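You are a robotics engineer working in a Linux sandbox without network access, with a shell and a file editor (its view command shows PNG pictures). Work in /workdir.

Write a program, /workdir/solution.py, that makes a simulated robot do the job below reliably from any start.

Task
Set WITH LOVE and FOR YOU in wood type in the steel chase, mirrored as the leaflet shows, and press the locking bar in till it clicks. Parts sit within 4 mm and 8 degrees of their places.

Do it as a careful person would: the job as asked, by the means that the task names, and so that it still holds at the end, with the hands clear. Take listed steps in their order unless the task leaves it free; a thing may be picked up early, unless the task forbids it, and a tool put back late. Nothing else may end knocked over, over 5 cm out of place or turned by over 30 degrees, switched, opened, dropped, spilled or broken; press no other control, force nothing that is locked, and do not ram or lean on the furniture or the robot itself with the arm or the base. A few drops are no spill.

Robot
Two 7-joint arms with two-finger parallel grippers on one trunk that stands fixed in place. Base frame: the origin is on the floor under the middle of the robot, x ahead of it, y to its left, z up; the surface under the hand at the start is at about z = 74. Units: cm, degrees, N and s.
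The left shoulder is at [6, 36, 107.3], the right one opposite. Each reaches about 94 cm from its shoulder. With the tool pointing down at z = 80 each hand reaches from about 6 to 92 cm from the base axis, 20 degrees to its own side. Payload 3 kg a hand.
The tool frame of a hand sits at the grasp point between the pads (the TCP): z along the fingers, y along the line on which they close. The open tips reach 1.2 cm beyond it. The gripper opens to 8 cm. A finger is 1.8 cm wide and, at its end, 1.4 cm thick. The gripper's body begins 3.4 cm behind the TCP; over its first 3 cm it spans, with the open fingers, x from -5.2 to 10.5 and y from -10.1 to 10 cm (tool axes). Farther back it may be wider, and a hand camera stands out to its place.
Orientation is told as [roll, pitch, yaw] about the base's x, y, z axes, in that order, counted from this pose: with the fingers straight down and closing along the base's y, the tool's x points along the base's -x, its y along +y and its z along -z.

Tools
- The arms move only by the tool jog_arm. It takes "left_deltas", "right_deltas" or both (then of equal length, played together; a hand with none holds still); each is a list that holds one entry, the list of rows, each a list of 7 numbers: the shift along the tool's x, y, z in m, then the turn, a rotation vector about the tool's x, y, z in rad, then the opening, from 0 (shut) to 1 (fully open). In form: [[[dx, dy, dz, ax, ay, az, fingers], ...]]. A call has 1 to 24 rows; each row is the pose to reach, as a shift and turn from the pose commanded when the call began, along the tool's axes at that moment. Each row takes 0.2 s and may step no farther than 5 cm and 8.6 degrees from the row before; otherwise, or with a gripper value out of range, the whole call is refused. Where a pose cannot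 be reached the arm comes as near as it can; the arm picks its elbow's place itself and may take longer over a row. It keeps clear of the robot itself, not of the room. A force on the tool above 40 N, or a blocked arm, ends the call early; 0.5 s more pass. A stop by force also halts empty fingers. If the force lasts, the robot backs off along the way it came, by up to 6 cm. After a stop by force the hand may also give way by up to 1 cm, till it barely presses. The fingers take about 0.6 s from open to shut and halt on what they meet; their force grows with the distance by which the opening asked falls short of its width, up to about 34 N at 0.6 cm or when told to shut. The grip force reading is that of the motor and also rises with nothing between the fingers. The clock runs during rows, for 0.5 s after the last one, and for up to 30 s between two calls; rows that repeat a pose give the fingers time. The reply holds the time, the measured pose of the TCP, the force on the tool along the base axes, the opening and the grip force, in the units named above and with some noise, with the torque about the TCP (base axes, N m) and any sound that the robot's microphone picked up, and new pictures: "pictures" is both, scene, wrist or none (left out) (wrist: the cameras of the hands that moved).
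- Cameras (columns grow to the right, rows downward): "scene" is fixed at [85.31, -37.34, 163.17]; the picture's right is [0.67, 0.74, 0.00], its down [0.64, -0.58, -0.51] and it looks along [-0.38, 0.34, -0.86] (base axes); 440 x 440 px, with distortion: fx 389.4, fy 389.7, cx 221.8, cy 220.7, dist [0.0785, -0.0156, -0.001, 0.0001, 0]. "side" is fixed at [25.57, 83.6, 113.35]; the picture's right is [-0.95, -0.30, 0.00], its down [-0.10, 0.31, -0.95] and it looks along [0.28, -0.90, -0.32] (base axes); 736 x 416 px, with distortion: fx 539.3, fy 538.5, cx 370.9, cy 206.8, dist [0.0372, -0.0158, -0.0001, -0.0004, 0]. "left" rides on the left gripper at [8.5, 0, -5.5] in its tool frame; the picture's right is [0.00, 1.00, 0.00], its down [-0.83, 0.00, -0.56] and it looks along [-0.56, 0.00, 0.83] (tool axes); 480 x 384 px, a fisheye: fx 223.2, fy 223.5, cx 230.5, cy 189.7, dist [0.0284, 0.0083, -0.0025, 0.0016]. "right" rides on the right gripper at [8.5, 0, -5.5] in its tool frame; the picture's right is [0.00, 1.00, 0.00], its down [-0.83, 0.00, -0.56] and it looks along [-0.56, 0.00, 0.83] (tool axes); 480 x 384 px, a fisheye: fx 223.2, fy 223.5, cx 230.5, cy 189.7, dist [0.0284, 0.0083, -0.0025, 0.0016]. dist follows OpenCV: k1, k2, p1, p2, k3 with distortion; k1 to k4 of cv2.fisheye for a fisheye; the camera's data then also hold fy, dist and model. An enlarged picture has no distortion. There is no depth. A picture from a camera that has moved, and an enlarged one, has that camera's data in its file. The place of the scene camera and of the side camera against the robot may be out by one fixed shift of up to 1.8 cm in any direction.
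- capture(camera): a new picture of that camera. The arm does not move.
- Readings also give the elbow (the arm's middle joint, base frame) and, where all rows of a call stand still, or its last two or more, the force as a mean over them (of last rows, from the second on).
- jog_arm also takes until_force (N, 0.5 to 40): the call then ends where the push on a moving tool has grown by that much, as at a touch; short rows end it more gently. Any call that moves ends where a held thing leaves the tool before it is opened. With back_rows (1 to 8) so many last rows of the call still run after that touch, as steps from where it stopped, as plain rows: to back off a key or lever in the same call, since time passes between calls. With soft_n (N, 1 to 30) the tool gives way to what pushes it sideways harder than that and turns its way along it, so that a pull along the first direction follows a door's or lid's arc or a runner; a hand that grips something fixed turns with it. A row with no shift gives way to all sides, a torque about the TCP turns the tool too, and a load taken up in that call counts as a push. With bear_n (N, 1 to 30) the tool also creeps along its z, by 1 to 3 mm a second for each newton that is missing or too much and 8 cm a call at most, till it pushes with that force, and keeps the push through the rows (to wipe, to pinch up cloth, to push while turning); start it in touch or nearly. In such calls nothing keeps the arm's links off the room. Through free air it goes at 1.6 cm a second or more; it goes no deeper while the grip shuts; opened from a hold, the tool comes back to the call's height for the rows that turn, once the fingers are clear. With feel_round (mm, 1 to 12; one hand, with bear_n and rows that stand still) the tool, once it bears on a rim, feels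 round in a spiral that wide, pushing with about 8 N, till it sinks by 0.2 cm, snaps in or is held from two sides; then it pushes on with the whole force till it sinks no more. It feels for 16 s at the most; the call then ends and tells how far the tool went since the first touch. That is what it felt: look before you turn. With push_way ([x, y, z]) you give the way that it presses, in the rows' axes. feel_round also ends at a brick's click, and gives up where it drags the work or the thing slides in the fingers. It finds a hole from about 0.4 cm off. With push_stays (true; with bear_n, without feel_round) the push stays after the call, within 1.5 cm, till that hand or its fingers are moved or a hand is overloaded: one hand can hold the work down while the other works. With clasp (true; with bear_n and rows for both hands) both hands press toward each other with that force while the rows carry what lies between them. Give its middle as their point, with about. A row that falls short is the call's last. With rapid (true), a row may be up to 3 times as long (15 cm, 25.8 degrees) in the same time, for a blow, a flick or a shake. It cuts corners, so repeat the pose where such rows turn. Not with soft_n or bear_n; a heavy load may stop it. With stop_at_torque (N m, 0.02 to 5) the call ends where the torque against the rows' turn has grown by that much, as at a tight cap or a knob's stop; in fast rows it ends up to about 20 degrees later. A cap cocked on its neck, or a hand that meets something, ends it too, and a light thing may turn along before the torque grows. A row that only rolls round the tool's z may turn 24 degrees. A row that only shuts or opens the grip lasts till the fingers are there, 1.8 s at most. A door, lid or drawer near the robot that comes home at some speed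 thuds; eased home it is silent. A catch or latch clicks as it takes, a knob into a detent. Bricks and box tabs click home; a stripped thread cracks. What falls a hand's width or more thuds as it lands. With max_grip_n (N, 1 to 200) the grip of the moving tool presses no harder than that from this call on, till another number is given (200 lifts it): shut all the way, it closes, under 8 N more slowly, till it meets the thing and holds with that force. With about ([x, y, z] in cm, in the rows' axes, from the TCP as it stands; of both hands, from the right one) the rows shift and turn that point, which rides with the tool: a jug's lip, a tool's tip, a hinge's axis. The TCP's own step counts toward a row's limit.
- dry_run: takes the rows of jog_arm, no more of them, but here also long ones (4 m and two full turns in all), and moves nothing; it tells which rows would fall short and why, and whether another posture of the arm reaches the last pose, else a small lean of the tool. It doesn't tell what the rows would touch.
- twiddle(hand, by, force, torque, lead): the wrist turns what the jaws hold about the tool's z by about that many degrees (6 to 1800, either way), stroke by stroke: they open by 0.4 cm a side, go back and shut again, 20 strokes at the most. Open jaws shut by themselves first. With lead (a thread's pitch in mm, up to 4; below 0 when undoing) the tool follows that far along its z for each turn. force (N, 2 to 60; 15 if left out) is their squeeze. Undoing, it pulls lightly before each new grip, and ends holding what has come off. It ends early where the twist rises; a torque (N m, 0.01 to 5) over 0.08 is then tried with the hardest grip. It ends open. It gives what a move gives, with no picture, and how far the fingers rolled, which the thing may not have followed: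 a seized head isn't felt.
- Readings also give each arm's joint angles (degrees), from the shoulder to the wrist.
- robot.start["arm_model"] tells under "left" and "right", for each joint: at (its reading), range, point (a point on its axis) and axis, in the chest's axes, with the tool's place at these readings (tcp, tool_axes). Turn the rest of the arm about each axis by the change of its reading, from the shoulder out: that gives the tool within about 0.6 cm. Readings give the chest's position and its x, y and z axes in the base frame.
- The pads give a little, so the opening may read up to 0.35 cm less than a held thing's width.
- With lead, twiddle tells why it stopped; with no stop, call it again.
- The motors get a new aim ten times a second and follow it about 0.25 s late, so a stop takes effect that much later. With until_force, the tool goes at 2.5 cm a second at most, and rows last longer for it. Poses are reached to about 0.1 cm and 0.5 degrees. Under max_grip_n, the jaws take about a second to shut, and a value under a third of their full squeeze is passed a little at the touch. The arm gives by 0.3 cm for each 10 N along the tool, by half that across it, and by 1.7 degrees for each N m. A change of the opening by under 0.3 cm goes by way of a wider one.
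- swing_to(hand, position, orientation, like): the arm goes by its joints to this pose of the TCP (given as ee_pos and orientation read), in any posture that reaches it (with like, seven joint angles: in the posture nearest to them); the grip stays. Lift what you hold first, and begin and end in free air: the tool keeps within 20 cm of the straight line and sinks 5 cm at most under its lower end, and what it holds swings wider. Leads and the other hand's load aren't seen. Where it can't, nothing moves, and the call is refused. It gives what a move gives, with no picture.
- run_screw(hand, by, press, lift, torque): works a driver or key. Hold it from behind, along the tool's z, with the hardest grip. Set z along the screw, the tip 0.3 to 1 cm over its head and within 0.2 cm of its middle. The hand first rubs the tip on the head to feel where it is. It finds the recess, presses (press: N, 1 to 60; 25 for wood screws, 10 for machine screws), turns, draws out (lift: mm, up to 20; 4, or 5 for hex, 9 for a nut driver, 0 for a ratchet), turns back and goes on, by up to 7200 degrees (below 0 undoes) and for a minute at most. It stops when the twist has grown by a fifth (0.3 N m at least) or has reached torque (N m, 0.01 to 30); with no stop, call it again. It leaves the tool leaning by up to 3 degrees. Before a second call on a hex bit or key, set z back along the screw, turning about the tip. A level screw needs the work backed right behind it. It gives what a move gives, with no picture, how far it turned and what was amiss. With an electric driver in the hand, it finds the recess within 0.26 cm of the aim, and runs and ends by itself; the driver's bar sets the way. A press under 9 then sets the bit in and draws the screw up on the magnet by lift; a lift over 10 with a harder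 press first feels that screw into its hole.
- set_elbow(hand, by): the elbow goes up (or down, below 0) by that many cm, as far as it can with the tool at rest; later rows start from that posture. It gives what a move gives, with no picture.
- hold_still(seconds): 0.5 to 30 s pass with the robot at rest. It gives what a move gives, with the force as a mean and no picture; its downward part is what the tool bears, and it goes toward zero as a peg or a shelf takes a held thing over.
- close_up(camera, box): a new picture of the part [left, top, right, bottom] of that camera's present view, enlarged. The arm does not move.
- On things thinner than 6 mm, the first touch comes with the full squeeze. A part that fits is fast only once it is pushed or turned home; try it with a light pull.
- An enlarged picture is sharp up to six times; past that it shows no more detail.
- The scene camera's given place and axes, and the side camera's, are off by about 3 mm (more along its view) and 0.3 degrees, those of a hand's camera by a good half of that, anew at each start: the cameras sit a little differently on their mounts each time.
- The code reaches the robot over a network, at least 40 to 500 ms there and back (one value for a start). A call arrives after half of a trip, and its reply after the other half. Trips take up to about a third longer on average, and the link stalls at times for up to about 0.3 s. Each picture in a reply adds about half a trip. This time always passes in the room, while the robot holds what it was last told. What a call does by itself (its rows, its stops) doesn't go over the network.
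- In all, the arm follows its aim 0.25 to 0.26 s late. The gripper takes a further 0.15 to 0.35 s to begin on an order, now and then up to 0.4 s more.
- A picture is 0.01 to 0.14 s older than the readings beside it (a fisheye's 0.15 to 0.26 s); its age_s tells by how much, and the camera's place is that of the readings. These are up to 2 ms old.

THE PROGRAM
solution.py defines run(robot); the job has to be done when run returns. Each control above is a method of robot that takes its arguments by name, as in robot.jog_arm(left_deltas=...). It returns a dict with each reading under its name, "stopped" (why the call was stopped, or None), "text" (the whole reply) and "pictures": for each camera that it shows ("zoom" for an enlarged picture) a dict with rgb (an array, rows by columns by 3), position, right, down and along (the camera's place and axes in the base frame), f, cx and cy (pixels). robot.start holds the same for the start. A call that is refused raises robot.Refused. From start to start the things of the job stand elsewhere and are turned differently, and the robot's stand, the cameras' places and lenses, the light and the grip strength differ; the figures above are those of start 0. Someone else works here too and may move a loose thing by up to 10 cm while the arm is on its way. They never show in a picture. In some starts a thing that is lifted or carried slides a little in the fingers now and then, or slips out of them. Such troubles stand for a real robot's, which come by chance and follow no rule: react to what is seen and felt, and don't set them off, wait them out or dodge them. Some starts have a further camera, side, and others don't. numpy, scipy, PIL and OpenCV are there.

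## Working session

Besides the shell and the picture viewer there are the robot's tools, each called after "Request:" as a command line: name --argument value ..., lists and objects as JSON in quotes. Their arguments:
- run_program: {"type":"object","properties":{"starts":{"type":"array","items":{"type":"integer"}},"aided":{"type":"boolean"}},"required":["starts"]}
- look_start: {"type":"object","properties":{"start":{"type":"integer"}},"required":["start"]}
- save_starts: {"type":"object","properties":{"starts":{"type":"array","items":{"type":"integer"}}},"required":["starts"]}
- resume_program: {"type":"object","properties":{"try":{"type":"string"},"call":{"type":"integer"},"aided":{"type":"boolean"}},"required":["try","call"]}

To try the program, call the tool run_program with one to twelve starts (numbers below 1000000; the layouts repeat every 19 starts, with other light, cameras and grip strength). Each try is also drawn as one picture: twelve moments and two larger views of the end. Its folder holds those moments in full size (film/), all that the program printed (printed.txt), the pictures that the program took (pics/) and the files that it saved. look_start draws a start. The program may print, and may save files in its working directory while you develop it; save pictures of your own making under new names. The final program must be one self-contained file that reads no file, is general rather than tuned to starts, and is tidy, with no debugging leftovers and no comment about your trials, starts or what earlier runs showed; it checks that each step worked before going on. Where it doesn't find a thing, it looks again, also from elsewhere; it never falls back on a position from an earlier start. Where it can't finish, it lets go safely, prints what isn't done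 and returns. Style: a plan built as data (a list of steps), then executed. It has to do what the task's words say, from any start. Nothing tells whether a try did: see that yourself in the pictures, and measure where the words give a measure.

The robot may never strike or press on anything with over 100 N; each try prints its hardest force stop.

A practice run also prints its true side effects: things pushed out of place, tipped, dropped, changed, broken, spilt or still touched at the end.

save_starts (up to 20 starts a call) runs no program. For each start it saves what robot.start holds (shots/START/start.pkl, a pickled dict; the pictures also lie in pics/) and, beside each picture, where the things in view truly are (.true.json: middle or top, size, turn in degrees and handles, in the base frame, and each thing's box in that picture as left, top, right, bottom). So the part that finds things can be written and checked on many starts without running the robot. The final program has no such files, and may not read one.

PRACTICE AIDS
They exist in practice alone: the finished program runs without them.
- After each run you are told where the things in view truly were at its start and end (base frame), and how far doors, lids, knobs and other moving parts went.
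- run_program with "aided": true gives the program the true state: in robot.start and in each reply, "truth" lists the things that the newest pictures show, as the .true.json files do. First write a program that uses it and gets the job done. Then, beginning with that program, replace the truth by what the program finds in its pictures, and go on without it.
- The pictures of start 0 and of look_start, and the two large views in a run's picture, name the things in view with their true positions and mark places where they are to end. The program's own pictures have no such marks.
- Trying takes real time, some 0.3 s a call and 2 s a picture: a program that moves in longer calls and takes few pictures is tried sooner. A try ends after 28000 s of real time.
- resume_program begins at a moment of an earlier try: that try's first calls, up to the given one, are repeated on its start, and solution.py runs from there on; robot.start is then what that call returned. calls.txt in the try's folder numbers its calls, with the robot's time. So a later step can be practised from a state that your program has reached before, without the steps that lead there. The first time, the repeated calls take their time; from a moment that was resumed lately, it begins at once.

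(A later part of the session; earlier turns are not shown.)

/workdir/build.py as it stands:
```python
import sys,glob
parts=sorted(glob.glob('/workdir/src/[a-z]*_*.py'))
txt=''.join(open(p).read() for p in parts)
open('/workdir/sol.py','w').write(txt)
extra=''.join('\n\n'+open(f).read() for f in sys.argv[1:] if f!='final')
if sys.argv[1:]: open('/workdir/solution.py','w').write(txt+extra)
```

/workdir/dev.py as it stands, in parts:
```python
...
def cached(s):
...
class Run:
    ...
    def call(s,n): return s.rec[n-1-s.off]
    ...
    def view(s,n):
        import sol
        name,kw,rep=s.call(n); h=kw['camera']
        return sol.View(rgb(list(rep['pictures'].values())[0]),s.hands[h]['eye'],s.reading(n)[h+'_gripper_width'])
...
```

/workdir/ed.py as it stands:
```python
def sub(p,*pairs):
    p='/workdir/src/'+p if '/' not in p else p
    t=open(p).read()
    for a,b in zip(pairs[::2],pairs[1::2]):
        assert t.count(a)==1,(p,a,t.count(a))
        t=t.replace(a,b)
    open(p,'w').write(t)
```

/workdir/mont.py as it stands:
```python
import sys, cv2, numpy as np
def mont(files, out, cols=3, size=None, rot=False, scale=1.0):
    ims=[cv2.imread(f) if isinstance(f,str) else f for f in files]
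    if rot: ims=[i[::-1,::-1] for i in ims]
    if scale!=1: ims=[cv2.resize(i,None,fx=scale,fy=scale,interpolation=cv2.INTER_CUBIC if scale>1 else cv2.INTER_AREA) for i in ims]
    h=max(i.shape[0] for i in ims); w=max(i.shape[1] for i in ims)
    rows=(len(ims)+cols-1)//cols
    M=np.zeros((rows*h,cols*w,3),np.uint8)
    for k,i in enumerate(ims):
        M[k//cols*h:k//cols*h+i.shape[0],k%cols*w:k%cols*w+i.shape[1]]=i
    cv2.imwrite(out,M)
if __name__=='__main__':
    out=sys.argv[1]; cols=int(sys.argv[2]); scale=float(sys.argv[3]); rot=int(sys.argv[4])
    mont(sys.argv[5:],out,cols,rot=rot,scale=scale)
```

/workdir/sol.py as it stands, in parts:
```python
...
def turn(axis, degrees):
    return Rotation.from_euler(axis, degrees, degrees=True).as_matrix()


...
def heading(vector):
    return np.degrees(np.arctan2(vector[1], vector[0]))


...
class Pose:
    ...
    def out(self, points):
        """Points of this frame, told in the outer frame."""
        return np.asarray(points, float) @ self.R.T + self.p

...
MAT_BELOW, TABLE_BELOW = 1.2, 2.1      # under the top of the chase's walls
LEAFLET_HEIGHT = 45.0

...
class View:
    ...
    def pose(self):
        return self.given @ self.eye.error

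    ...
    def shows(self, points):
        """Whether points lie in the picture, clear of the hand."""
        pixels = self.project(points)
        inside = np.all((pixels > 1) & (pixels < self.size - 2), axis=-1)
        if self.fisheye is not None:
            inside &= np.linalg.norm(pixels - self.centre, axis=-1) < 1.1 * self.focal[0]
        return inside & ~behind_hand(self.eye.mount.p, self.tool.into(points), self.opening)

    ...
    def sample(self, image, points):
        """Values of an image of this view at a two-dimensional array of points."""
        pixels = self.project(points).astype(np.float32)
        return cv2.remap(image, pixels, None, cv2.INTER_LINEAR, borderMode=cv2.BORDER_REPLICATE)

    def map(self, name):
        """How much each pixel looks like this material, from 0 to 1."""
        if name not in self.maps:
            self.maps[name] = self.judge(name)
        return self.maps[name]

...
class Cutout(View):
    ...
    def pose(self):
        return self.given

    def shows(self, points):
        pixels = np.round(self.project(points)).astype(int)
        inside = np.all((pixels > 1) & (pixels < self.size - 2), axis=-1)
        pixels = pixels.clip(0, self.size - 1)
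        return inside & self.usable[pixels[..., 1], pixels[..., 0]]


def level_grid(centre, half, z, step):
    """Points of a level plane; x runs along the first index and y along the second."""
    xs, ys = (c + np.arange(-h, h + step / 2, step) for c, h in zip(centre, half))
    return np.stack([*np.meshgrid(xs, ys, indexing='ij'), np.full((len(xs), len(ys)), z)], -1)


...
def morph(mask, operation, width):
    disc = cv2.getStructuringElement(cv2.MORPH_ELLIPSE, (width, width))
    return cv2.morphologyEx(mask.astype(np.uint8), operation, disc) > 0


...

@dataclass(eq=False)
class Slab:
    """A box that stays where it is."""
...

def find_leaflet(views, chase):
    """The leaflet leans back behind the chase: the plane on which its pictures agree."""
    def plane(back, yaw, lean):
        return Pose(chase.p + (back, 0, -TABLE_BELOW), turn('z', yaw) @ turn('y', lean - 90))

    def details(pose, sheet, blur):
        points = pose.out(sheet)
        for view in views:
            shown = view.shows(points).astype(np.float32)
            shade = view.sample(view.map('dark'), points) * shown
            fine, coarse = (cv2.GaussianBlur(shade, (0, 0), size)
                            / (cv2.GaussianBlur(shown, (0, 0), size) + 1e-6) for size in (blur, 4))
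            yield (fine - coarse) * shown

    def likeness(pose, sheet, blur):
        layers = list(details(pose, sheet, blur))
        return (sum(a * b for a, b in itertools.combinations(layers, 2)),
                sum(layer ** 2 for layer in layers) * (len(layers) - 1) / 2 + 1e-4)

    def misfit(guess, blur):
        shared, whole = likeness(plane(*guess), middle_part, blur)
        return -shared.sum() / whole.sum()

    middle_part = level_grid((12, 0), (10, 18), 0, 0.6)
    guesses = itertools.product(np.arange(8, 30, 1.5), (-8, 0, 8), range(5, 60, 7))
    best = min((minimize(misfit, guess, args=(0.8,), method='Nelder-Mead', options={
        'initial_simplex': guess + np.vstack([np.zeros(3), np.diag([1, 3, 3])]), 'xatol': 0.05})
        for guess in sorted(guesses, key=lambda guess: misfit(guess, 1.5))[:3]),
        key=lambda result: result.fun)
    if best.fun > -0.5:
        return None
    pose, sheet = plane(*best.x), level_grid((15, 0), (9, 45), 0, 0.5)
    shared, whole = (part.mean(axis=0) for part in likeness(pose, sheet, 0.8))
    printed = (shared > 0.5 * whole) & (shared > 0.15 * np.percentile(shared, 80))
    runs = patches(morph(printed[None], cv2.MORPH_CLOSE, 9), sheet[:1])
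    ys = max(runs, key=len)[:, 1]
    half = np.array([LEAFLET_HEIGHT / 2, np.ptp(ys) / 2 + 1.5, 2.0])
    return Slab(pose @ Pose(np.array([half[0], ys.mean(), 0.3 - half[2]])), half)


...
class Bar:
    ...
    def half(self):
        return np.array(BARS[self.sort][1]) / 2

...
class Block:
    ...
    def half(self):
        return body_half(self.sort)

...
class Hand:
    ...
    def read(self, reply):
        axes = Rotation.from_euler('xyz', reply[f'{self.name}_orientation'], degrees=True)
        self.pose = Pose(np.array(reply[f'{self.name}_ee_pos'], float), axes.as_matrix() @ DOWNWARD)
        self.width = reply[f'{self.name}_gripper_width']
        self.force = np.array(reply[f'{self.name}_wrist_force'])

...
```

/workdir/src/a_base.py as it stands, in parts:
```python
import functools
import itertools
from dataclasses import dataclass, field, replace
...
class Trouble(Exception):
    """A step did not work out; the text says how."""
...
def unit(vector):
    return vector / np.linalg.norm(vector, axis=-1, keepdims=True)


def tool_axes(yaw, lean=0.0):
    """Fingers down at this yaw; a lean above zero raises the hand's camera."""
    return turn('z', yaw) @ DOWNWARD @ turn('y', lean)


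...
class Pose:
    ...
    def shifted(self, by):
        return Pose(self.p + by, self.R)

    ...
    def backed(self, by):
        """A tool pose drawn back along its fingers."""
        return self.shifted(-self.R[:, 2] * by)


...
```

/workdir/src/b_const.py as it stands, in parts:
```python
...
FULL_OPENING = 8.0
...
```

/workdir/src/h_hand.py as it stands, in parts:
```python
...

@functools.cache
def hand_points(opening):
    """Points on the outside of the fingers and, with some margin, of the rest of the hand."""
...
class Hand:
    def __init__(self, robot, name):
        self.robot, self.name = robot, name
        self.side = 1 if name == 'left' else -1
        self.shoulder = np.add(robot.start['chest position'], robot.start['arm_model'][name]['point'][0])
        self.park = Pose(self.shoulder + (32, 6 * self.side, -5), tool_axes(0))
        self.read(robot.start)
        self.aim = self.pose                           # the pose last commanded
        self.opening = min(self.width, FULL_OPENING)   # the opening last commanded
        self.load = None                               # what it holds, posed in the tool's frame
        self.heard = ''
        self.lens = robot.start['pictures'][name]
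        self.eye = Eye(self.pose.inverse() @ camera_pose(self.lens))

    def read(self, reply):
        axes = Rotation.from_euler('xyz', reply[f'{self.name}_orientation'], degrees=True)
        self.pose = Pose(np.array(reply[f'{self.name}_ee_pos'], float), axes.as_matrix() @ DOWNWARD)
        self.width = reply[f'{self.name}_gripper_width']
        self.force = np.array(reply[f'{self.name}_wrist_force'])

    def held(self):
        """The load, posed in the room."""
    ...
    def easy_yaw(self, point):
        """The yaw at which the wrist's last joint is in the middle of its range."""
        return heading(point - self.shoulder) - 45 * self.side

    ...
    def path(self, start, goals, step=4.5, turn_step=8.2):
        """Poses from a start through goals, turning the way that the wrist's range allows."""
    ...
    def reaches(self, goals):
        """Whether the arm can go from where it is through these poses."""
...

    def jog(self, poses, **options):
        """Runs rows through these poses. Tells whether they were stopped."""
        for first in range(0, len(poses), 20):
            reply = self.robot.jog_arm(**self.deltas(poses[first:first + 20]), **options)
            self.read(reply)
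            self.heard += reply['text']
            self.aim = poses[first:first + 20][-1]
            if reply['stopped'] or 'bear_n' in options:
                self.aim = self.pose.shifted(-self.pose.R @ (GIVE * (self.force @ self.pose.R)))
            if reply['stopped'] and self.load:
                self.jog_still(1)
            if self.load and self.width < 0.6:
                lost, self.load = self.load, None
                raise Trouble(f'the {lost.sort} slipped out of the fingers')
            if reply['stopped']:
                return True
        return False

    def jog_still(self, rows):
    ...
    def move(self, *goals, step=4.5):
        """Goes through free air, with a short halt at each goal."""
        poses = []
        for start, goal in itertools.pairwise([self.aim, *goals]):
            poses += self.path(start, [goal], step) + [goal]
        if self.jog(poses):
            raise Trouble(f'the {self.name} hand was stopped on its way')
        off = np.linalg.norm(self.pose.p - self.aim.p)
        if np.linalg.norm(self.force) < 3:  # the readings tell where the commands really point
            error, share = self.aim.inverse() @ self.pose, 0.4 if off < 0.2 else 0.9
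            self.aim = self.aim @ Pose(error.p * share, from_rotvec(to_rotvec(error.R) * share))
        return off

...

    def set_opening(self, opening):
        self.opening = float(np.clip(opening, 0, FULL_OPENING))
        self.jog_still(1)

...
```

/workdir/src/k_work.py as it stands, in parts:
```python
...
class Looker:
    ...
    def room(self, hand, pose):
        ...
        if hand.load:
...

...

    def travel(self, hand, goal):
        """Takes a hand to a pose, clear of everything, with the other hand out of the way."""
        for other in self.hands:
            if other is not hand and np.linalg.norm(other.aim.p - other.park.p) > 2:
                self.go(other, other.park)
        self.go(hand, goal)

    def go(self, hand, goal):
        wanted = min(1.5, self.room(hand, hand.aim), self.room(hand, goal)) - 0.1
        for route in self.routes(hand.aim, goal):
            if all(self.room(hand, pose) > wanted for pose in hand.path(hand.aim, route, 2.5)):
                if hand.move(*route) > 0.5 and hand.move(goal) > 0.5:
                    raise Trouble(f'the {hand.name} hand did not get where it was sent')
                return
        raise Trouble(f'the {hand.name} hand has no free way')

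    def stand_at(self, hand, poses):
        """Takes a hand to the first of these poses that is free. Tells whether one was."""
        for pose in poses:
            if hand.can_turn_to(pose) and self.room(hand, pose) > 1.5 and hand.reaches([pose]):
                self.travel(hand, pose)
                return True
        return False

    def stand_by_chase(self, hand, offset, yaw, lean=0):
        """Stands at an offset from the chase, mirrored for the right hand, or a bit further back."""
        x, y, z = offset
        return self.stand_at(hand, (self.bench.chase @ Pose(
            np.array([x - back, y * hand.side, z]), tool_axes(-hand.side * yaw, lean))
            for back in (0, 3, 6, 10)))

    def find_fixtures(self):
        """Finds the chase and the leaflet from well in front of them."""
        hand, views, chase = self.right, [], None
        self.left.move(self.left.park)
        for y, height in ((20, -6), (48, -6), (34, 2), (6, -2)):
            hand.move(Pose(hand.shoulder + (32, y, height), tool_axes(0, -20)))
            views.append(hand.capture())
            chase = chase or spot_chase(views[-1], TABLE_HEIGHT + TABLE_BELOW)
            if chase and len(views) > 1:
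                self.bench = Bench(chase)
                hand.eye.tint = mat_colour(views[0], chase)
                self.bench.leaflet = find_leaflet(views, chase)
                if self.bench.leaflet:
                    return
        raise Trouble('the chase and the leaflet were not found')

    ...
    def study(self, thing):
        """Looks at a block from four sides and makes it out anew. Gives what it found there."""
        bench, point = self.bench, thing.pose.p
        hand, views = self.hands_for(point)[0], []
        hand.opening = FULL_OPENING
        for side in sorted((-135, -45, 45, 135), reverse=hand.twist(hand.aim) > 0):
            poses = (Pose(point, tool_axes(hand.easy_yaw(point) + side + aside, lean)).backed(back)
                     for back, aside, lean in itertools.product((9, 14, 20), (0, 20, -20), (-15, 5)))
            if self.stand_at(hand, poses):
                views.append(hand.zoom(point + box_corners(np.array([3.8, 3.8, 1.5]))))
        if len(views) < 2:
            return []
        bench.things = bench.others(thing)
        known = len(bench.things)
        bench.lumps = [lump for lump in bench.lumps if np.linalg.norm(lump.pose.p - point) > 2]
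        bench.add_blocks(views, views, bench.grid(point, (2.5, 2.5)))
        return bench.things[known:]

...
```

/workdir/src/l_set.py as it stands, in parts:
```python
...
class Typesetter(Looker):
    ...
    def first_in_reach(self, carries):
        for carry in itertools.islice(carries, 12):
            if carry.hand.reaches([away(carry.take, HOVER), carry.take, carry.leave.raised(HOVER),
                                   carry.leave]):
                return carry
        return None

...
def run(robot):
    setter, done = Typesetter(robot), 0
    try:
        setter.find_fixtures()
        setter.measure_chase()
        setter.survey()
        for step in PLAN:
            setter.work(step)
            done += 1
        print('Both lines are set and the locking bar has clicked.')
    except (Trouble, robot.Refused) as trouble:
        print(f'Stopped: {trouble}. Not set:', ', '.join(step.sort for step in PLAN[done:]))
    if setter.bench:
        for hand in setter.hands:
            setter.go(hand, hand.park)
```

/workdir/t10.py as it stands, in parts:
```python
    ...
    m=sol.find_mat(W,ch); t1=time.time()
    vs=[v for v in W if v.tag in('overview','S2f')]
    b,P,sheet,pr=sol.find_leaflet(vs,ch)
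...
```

View /workdir/w/m.png

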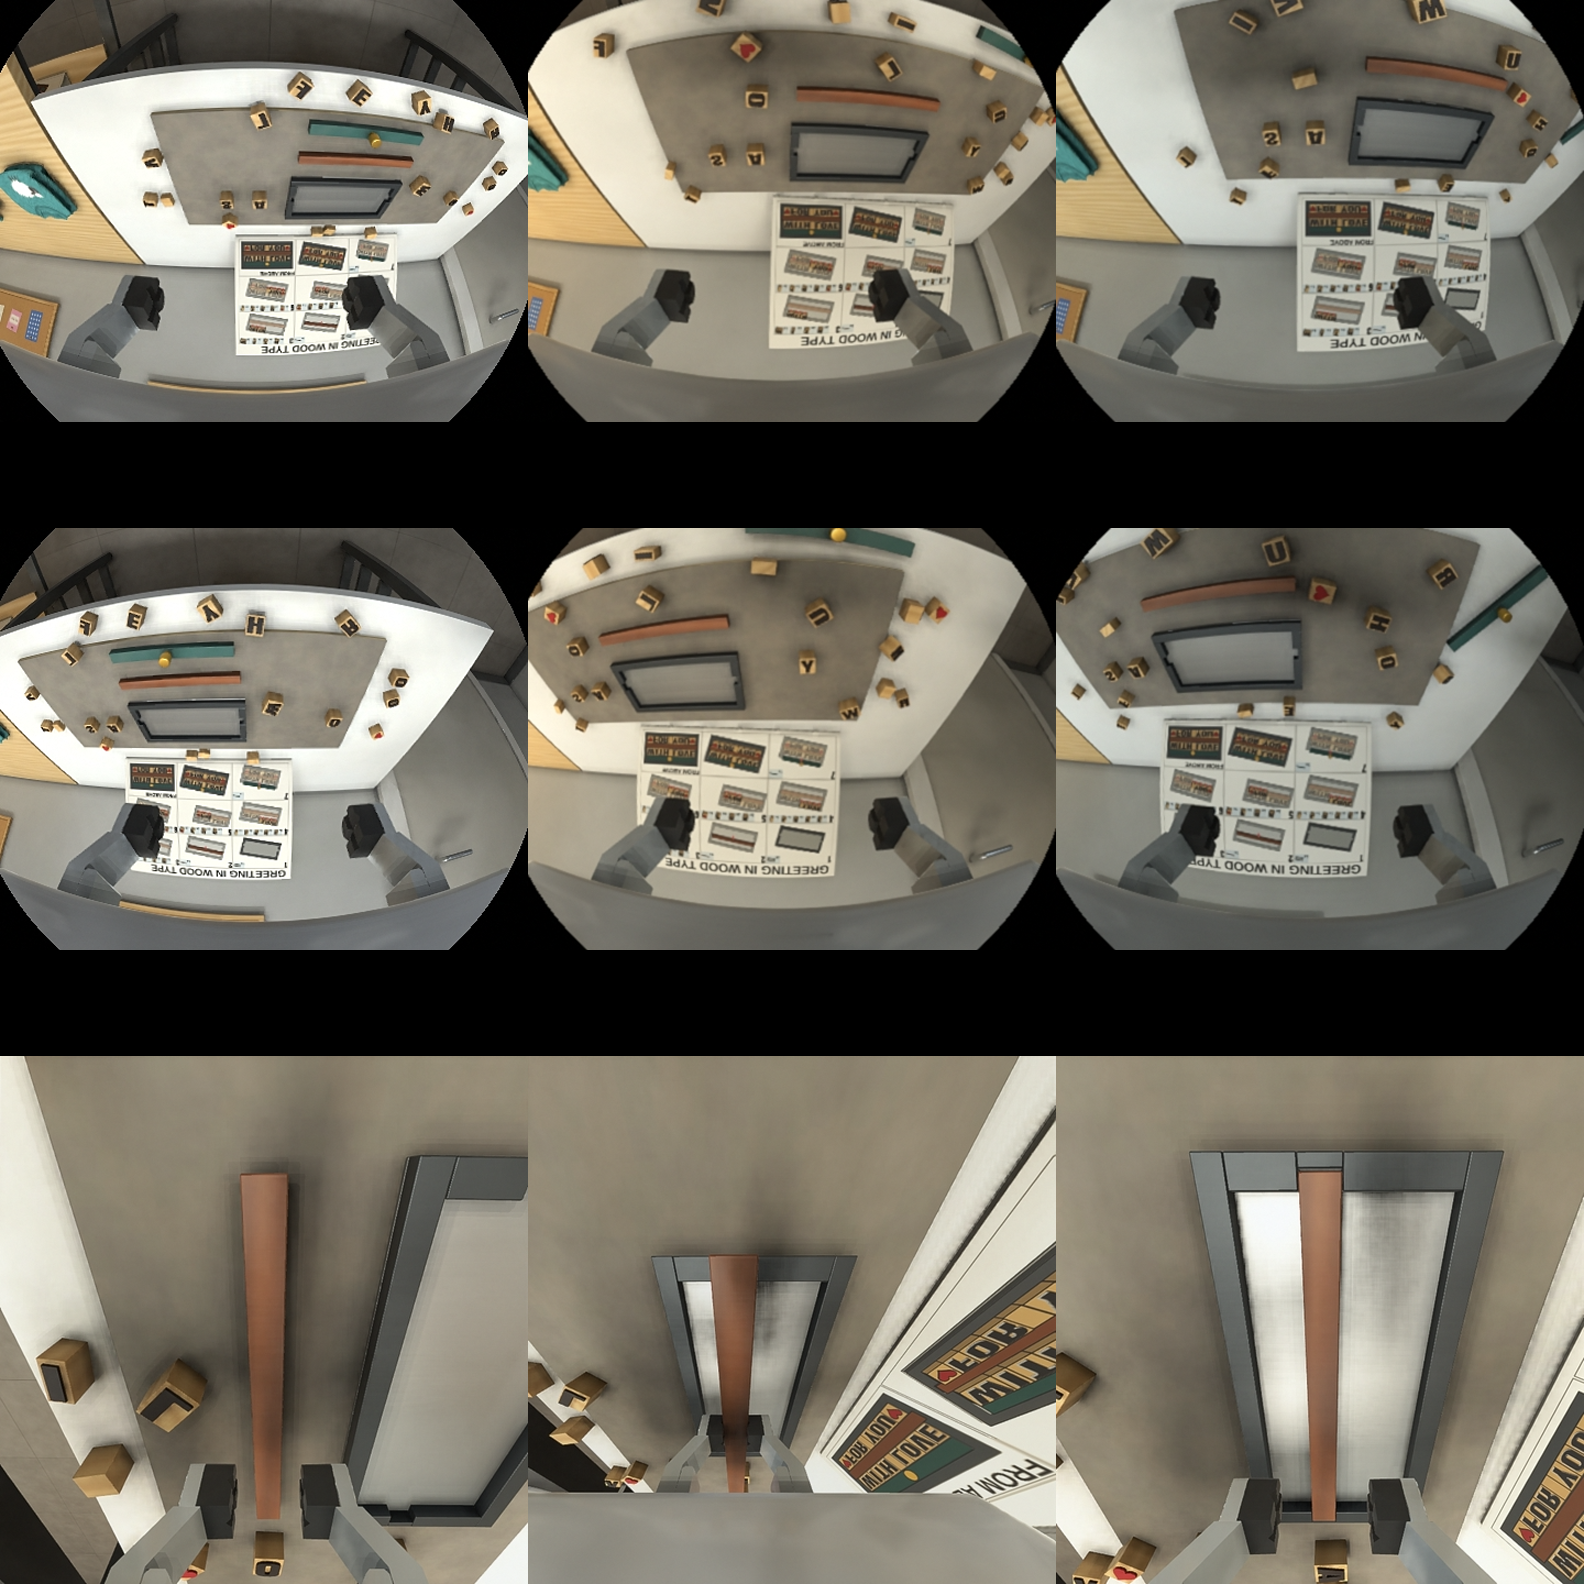

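```bash
cd /workdir; python3 - <<'E'
import re
p='src/f_bench.py'; t=open(p).read()
a=t.index('def find_leaflet'); b=t.index('@dataclass(eq=False)\nclass Bar')
t=t[:a]+'''def find_leaflet(views, chase):
    """The leaflet leans back behind the chase: the plane on which its pictures agree."""
    def plane(back, yaw, lean):
        return Pose(chase.p + (back, 0, -TABLE_BELOW), turn('z', yaw) @ turn('y', lean - 90))

    def strokes(view, points, blur):
        """The upright strokes of the print, and where the view shows them."""
        shade = cv2.GaussianBlur(view.sample(view.map('dark'), points), (0, 0), blur)
        shown = morph(view.shows(points), cv2.MORPH_ERODE, 5)
        slope = np.gradient(shade, axis=1)
        return np.sign(slope) * np.sqrt(np.maximum(np.abs(slope) - 0.02, 0)), shown

    def likeness(guess, sheet, blur):
        layers = [strokes(view, plane(*guess).out(sheet), blur) for view in views]
        pairs = [(a * both, b * both) for (a, one), (b, other) in itertools.combinations(layers, 2)
                 for both in [one & other]]
        return sum(a * b for a, b in pairs), sum(a * a + b * b for a, b in pairs) / 2

    def misfit(guess, blur):
        shared, whole = likeness(guess, middle_part, blur)
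        return -shared.sum() / (whole.sum() + 1)

    middle_part = level_grid((16, 0), (14, 18), 0, 0.6)
    guesses = itertools.product(np.arange(8, 30, 1.0), (-8, 0, 8), range(10, 55, 5))
    best = min((minimize(misfit, guess, args=(0.7,), method='Nelder-Mead', options={
        'initial_simplex': guess + np.vstack([np.zeros(3), np.diag([1, 3, 3])]), 'xatol': 0.05})
        for guess in sorted(guesses, key=lambda guess: misfit(guess, 1.5))[:4]),
        key=lambda result: result.fun)
    if best.fun > -0.5:
        return None
    sheet = level_grid((12, 0), (8, 50), 0, 0.5)
    shared, whole = (part.sum(axis=0) for part in likeness(best.x, sheet, 0.7))
    printed = np.convolve(2 * shared - whole, np.ones(int(2 * LEAFLET_HALF[1] / 0.5)), 'same')
    middle = sheet[0, printed > 0.97 * printed.max(), 1].mean()
    return Slab(plane(*best.x) @ Pose(np.array([LEAFLET_HALF[0], middle, 0.3 - LEAFLET_HALF[2]])),
                LEAFLET_HALF)


'''+t[b:]
open(p,'w').write(t)
from ed import sub
sub('b_const.py',"LEAFLET_HEIGHT = 45.0","LEAFLET_HALF = np.array([20.0, 23.0, 2.0])  # up the sheet, across it, and into its stand")
E
python3 build.py; cat > t21.py <<'E'
from dev import *
import sol,time
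np.set_printoptions(precision=2,suppress=True,linewidth=200)
ims=[]
def rep(V,ch):
    t=time.time(); L=sol.find_leaflet(V,ch)
    if L is None: print(None); return
    foot=L.pose.out((-L.half[0],0,L.half[2]-.3))-ch.p
    print(foot,round(np.degrees(np.arcsin(L.pose.R[0,0])),1),round(sol.heading(L.pose.R[:,1])-90,1),round(time.time()-t,1))
    g=sol.level_grid((0,0),(22,28),L.half[2]-.3,0.2); ims.append(V[0].sample(V[0].rgb,L.pose.out(g))[::-1,::-1,::-1].copy())
for run in sys.argv[1:]:
    r=Run(run); rep([r.view(n) for n in (3,5)],r.bench.chase)
for s in range(10):
    V,ch,E=cached(s); rep([v for v in V if v.tag in('overview','S1f')],ch)
mont(ims,'w/m.png',5)
E
OMP_NUM_THREADS=1 python3 t21.py 009_start0 009_start2 009_start3
```

```text
[14.96  1.   -2.1 ] 30.1 1.1 2.7
[12.63  7.98 -2.1 ] 30.1 -3.8 2.9
[14.88  2.5  -2.1 ] 29.5 -1.1 2.7
[15.19 -5.75 -2.1 ] 29.0 2.3 5.4
[14.71 -3.49 -2.1 ] 30.7 3.4 5.2
[12.8  5.1 -2.1] 26.1 -0.4 5.1
[14.43  5.   -2.1 ] 30.8 -1.3 4.5
[15.34 -4.75 -2.1 ] 28.2 0.8 4.8
[15.32 -5.5  -2.1 ] 28.5 1.5 4.3
[14.96 -3.5  -2.1 ] 29.8 1.6 4.2
[15.19 -4.75 -2.1 ] 29.0 -0.9 4.1
[15.1  -2.25 -2.1 ] 29.9 -0.5 4.2
[14.79  1.75 -2.1 ] 29.5 1.0 3.8
```

View /workdir/w/m.png

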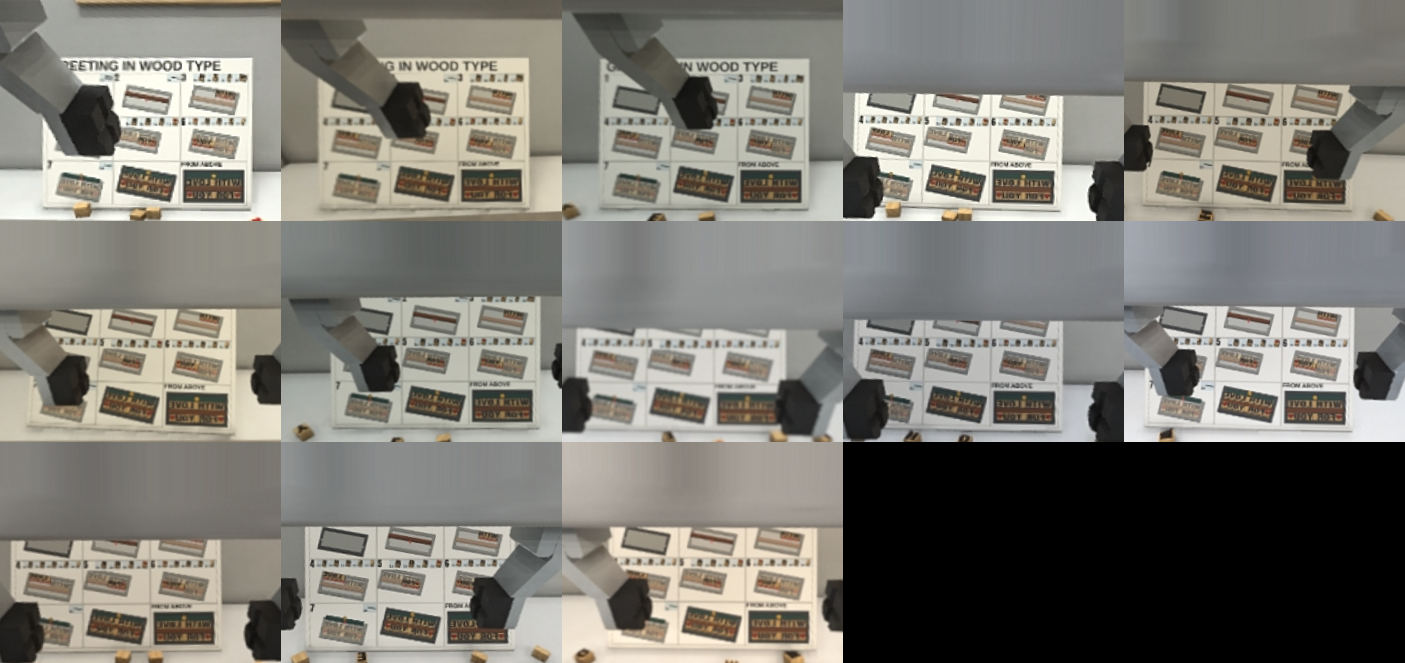

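```bash
cd /workdir; python3 - <<'E'
from dev import *
np.set_printoptions(precision=1,suppress=True,linewidth=200)
r=Run('009_start3')
last=None
for n in range(1,len(r.rec)+1):
    name,kw,rep=r.call(n)
    if name=='jog_arm' and 'left_deltas' in kw and n>330:
        print(n,round(rep['t']),len(kw['left_deltas'][0]),np.array(rep['left_ee_pos']),np.array(rep['left_orientation']),np.array(rep['left_joint angles']),[l[:110] for l in rep['text'].split('\n') if 'short' in l or 'note' in l])
print(r.call(451)[2]['text'])
E
```

```text
450 293 11 [36.  34.4 92.1] [-0.1 -8.4 43.7] [-126.7    2.6  138.7  145.7  163.8  -32.4 -110.9] ['left hand out of reach, approached as far as the arm can: row 5 (row 5: joint 5, 6 at its end (1 is at the sho']
451 294 6 [36.  34.7 92.3] [-0.1 -8.4 42.2] [-126.6    3.4  138.2  145.9  163.3  -32.7 -112.5] ['left hand out of reach, approached as far as the arm can: row 1 (row 1: joint 5, 6 at its end (1 is at the sho']
465 296 6 [36.1 35.  92.6] [-0.6 -8.3 40.8] [-126.7    4.3  137.5  146.   163.1  -32.6 -114.6] ['left hand out of reach, approached as far as the arm can: row 1 (row 1: joint 5, 6 at its end (1 is at the sho']
466 296 6 [36.  35.1 92.7] [-0.6 -8.3 39.7] [-126.6    4.7  137.2  146.3  162.7  -32.6 -115.5] ['left hand out of reach, approached as far as the arm can: row 1 (row 1: joint 5, 6 at its end (1 is at the sho']
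467 297 6 [36.1 35.2 92.7] [-0.6 -8.3 38.8] [-126.5    5.1  136.8  146.3  162.5  -32.7 -116.7] ['left hand out of reach, approached as far as the arm can: row 1 (row 1: joint 5, 6 at its end (1 is at the sho']
468 298 6 [36.1 35.5 92.9] [-0.6 -8.3 37.8] [-126.4    5.4  136.3  146.2  162.3  -32.9 -117.9] ['left hand out of reach, approached as far as the arm can: row 1 (row 1: joint 5, 6 at its end (1 is at the sho']
t: 294.1
left_ee_pos: [36.05, 34.67, 92.35]
left_orientation: [-0.1, -8.4, 42.2]
left_wrist_force: [-0.1, -0.6, -0.2]
left_torque: [0.02, -0.02, -0.01]
left_gripper_width: 8.02
left_gripper_force: 0.0
left_joint angles: [-126.6, 3.4, 138.2, 145.9, 163.3, -32.7, -112.5]
left_elbow: [13.12, 35.98, 138.91]
left hand out of reach, approached as far as the arm can: row 1 (row 1: joint 5, 6 at its end (1 is at the shoulder); short by 2.0 cm and 7.0 degrees)
right_ee_pos: [38.03, -42.01, 102.4]
right_orientation: [0.2, 0.0, -0.2]
right_wrist_force: [0.7, 0.4, -1.0]
right_torque: [-0.01, -0.01, 0.01]
right_gripper_width: 8.0
right_gripper_force: 0.1
right_joint angles: [-45.3, -44.6, 34.4, 159.8, 26.8, 62.2, -32.3]
right_elbow: [-3.04, -20.56, 134.65]
left joints allow a turn about the tool's z of: [100.0, -230.0]
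chest position: [-0.04, -0.0, 107.31]
chest axes: [[1.0, 0.0, 0.0], [0.0, 1.0, -0.0001], [0.0, 0.0001, 1.0]]
```

```bash
cd /workdir; python3 - <<'E'
from ed import sub
sub('b_const.py',"np.array([20.0, 23.0, 2.0])","np.array([16.0, 22.5, 8.0])")
sub('f_bench.py',"sheet = level_grid((12, 0), (8, 50), 0, 0.5)","sheet = level_grid((16, 0), (14, 50), 0, 0.5)",
"np.ones(int(2 * LEAFLET_HALF[1] / 0.5))","np.ones(int(4 * LEAFLET_HALF[1]) - 7)","printed > 0.97 *","printed > 0.98 *")
sub('h_hand.py',"""        self.force = np.array(reply[f'{self.name}_wrist_force'])
""","""        self.force = np.array(reply[f'{self.name}_wrist_force'])
        self.joints = reply[f'{self.name}_joint angles']
""","""            if reply['stopped'] or 'bear_n' in options:
""","""            short = 'out of reach' in reply['text']
            if reply['stopped'] or short or 'bear_n' in options:
""","""            if reply['stopped']:
                return True
        return False
""","""            if short:
                raise OutOfReach(f'the {self.name} arm does not reach where it was sent')
            if reply['stopped']:
                return True
        return False
""","""        if self.jog(poses):
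            raise Trouble(f'the {self.name} hand was stopped on its way')
        off = np.linalg.norm(self.pose.p - self.aim.p)
""","""        began = self.aim
        if self.jog(poses) or np.linalg.norm(self.force) > 15:
            self.jog(self.path(self.aim, [self.pose.shifted(2 * unit(began.p - self.pose.p))]))
            raise Trouble(f'the {self.name} hand met something on its way')
        off = np.linalg.norm(self.pose.p - self.aim.p)
""","""    def set_opening(self""",'''    def is_contorted(self):
        """Whether the elbow or the wrist has rolled far from its usual posture."""
        return abs(self.joints[2]) > 75 or abs(self.joints[4]) > 75

    def swing_to_park(self):
        self.read(self.robot.swing_to(hand=self.name, position=self.park.p.tolist(),
                                      orientation=[0, 0, 0], like=self.usual_joints))
        self.aim = self.pose

    def set_opening(self''',"""        self.aim = self.pose                           # the pose last commanded
""","""        self.usual_joints = self.joints
        self.aim = self.pose                           # the pose last commanded
""","""@functools.cache
def hand_points""",'''class OutOfReach(Trouble):
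    """An arm fell short of a pose."""


@functools.cache
def hand_points''')
sub('k_work.py','''    def travel(self, hand, goal):
        """Takes a hand to a pose, clear of everything, with the other hand out of the way."""
        for other in self.hands:
            if other is not hand and np.linalg.norm(other.aim.p - other.park.p) > 2:
                self.go(other, other.park)
        self.go(hand, goal)

    def go(self, hand, goal):
''','''    def travel(self, hand, goal):
        """Takes a hand to a pose, clear of everything."""
''',"""                if hand.move(*route) > 0.5 and hand.move(goal) > 0.5:
                    raise Trouble(f'the {hand.name} hand did not get where it was sent')
                return
        raise Trouble(f'the {hand.name} hand has no free way')
""",'''                hand.move(*route)
                return
        raise Trouble(f'the {hand.name} hand has no free way')

    def park(self, hand):
        """Takes a hand out of the way, and its arm back to the usual posture."""
        try:
            if np.linalg.norm(hand.aim.p - hand.park.p) > 2:
                self.travel(hand, hand.park)
            if hand.is_contorted():
                hand.swing_to_park()
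        except OutOfReach:
            for shift in ((-3, 0, 6), (0, 0, 6), (-3, 0, 0)) * 3:
                if self.bench.room(hand.aim.out(hand_points(FULL_OPENING)), most=12) < 12:
                    with contextlib.suppress(OutOfReach):
                        hand.move(hand.aim.shifted(shift))
            hand.swing_to_park()

    def make_ready(self, hand):
        """Gives a hand the bench to itself."""
        for each in self.hands:
            if each is not hand or each.is_contorted() and not each.load:
                self.park(each)
''',"""        for pose in poses:
            if hand.can_turn_to""","""        self.make_ready(hand)
        for pose in poses:
            if hand.can_turn_to""","tool_axes(0, -20)","tool_axes(0, -33)",
"""            poses = (Pose(point, tool_axes(hand.easy_yaw(point) + side + aside, lean)).backed(back)
                     for back, aside, lean in itertools.product((9, 14, 20), (0, 20, -20), (-15, 5)))
""","""            poses = (Pose(point, tool_axes(hand.easy_yaw(point) + side + aside)) @ Pose(offset)
                     for offset, aside in itertools.product(STUDY_OFFSETS, (0, 20, -20)))
""")
sub('l_set.py',"""            if carry.hand.reaches(""","""            self.make_ready(carry.hand)
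            if carry.hand.reaches(""","setter.go(hand, hand.park)","setter.park(hand)")
sub('a_base.py',"import functools\n","import contextlib\nimport functools\n")
open('src/b_const.py','a').write("""# Where the TCP may stand, in the tool's axes, from a block that is studied.
STUDY_OFFSETS = np.array([(3, 0, -7), (0, 0, -8), (3, 0, -12), (-2, 0, -12), (0, 0, -18)], float)
""")
E
python3 build.py dbg.py w/opt.py
```

```text
(no output)
```

Request:
run_program --starts '[0,2,3]'

```text
start 0: the program ran to its end; ended at 559 s after 356 calls; force stops 0; side effects: none; picture: runs/010_start0/film.png
truly, at the start (base frame, cm): spacing bar middle [52.9, 0.5, 75.5], turned -89.0 degrees; letter w block middle [58.0, 15.4, 76.1], turned -18.0 degrees; letter i block middle [75.6, 1.1, 74.6], turned 73.0 degrees; letter t block middle [63.9, -36.3, 75.2], turned 170.0 degrees; letter h block middle [43.9, 12.5, 75.6], turned 82.0 degrees; space block middle [64.5, -32.9, 74.7], turned -151.0 degrees; letter l block middle [45.6, -15.3, 76.1], turned 113.0 degrees; letter o block middle [51.9, 36.2, 75.2], turned -180.0 degrees; letter v block middle [53.3, -32.3, 75.2], turned 10.0 degrees; letter e block middle [41.8, -2.9, 75.2], turned -118.0 degrees; heart block middle [69.9, -21.0, 76.1], turned -51.0 degrees; letter f block middle [41.5, -10.6, 75.2], turned 56.0 degrees; letter o block middle [61.5, 26.7, 76.1], turned 82.0 degrees; letter r block middle [43.2, 24.6, 75.2], turned -40.0 degrees; space block middle [75.7, -1.7, 75.0], turned 177.0 degrees; letter y block middle [41.7, 7.0, 75.2], turned -62.0 degrees
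truly, at the end (base frame, cm): spacing bar middle [62.4, 0.6, 75.8], turned -90.0 degrees; letter w block middle [64.6, -7.2, 76.4], turned -91.0 degrees; letter i block middle [75.6, 1.1, 74.6], turned 73.0 degrees; letter t block middle [63.9, -36.3, 75.2], turned 170.0 degrees; letter h block middle [43.9, 12.5, 75.6], turned 82.0 degrees; space block middle [64.5, -32.9, 74.7], turned -151.0 degrees; letter l block middle [45.6, -15.3, 76.1], turned 113.0 degrees; letter o block middle [51.9, 36.2, 75.2], turned -180.0 degrees; letter v block middle [53.3, -32.3, 75.2], turned 10.0 degrees; letter e block middle [41.8, -2.9, 75.2], turned -118.0 degrees; heart block middle [69.9, -21.0, 76.1], turned -51.0 degrees; letter f block middle [41.5, -10.6, 75.2], turned 56.0 degrees; letter o block middle [61.5, 26.7, 76.1], turned 82.0 degrees; letter r block middle [43.2, 24.6, 75.2], turned -40.0 degrees; space block middle [75.7, -1.7, 75.0], turned 177.0 degrees; letter y block middle [41.7, 7.0, 75.2], turned -62.0 degrees
Trouble: there is no way to take hold of the I.
Trouble: there is no way to take hold of the I.
Trouble: there is no way to take hold of the I.
Trouble: there is no way to take hold of the I.
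Trouble: there is no way to take hold of the I.
Stopped: there is no way to take hold of the I. Not set: I, T, H, space, L, O, V, E, heart, F, O, R, space, Y, O, U, heart, locking bar

start 2: the program ran to its end; ended at 407 s after 345 calls; force stops 0; side effects: none; picture: runs/010_start2/film.png
truly, at the start (base frame, cm): spacing bar middle [42.9, -4.5, 75.5], turned -89.0 degrees; letter w block middle [58.6, 23.7, 76.1], turned 118.0 degrees; letter i block middle [32.7, -3.0, 75.2], turned -9.0 degrees; letter t block middle [62.4, -32.8, 76.1], turned 137.0 degrees; letter h block middle [46.2, 27.6, 75.7], turned 43.0 degrees; space block middle [35.7, 10.2, 75.9], turned -6.0 degrees; letter l block middle [38.2, -3.8, 76.1], turned 135.0 degrees; letter o block middle [40.3, 28.9, 75.1], turned -22.0 degrees; letter v block middle [31.6, -23.6, 75.2], turned -22.0 degrees; letter e block middle [32.5, -10.4, 75.3], turned 101.0 degrees; heart block middle [36.6, -20.1, 76.1], turned -45.0 degrees; letter f block middle [33.8, -38.1, 75.2], turned 67.0 degrees; letter o block middle [43.1, -19.3, 76.1], turned -5.0 degrees; letter r block middle [56.5, 33.3, 75.2], turned 119.0 degrees; space block middle [56.0, -35.1, 75.9], turned -115.0 degrees; letter y block middle [49.0, 15.6, 76.1], turned 96.0 degrees
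truly, at the end (base frame, cm): spacing bar middle [52.4, -4.6, 75.8], turned -90.0 degrees; letter w block middle [54.6, -12.2, 76.4], turned -90.0 degrees; letter i block middle [54.6, -9.9, 76.4], turned 90.0 degrees; letter t block middle [54.5, -8.3, 76.4], turned -90.0 degrees; letter h block middle [46.2, 27.6, 75.7], turned 43.0 degrees; space block middle [35.7, 10.2, 75.9], turned -6.0 degrees; letter l block middle [38.2, -3.8, 76.1], turned 135.0 degrees; letter o block middle [40.3, 28.9, 75.1], turned -22.0 degrees; letter v block middle [31.6, -23.6, 75.2], turned -22.0 degrees; letter e block middle [32.5, -10.4, 75.3], turned 101.0 degrees; heart block middle [36.6, -20.1, 76.1], turned -45.0 degrees; letter f block middle [33.8, -38.1, 75.2], turned 67.0 degrees; letter o block middle [43.1, -19.3, 76.1], turned -5.0 degrees; letter r block middle [56.5, 33.3, 75.2], turned 119.0 degrees; space block middle [56.0, -35.1, 75.9], turned -115.0 degrees; letter y block middle [49.0, 15.6, 76.1], turned 96.0 degrees
Stopped: dev stop. Not set: H, space, L, O, V, E, heart, F, O, R, space, Y, O, U, heart, locking bar

start 3: the program ran to its end; ended at 542 s after 711 calls; force stops 0; side effects: none; picture: runs/010_start3/film.png
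truly, at the start (base frame, cm): spacing bar middle [37.9, 0.5, 75.5], turned -89.0 degrees; letter w block middle [30.5, -3.9, 76.1], turned -64.0 degrees; letter i block middle [32.8, -22.4, 76.1], turned -38.0 degrees; letter t block middle [62.7, -29.3, 75.2], turned 139.0 degrees; letter h block middle [41.8, 20.3, 76.1], turned -12.0 degrees; space block middle [59.8, 0.8, 75.0], turned -166.0 degrees; letter l block middle [52.2, -35.9, 75.2], turned 117.0 degrees; letter o block middle [27.9, 13.6, 75.2], turned 6.0 degrees; letter v block middle [31.0, -18.0, 76.1], turned -161.0 degrees; letter e block middle [57.8, 8.7, 76.1], turned 88.0 degrees; heart block middle [26.8, -23.2, 75.2], turned -77.0 degrees; letter f block middle [54.6, -22.2, 76.1], turned -50.0 degrees; letter o block middle [47.6, 22.6, 76.1], turned 22.0 degrees; letter r block middle [34.8, 26.9, 76.1], turned 49.0 degrees; space block middle [39.9, -16.4, 75.9], turned -165.0 degrees; letter y block middle [62.3, 28.1, 75.2], turned 145.0 degrees
truly, at the end (base frame, cm): spacing bar middle [47.5, 0.4, 75.8], turned -90.0 degrees; letter w block middle [49.7, -7.2, 76.4], turned -90.0 degrees; letter i block middle [49.7, -5.0, 76.4], turned 90.0 degrees; letter t block middle [62.7, -29.3, 75.2], turned 139.0 degrees; letter h block middle [41.8, 20.3, 76.1], turned -12.0 degrees; space block middle [59.8, 0.8, 75.0], turned -166.0 degrees; letter l block middle [52.2, -35.9, 75.2], turned 117.0 degrees; letter o block middle [27.9, 13.6, 75.2], turned 6.0 degrees; letter v block middle [31.0, -18.0, 76.1], turned -161.0 degrees; letter e block middle [57.8, 8.7, 76.1], turned 88.0 degrees; heart block middle [26.8, -23.2, 75.2], turned -77.0 degrees; letter f block middle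 [54.6, -22.2, 76.1], turned -50.0 degrees; letter o block middle [47.6, 22.6, 76.1], turned 22.0 degrees; letter r block middle [34.8, 26.9, 76.1], turned 49.0 degrees; space block middle [39.9, -16.4, 75.9], turned -164.0 degrees; letter y block middle [62.3, 28.1, 75.2], turned 145.0 degrees
Trouble: there is no way to take hold of the T.
Trouble: there is no way to take hold of the T.
Trouble: there is no way to take hold of the T.
Trouble: there is no way to take hold of the T.
Trouble: there is no way to take hold of the T.
Stopped: there is no way to take hold of the T. Not set: T, H, space, L, O, V, E, heart, F, O, R, space, Y, O, U, heart, locking bar
```

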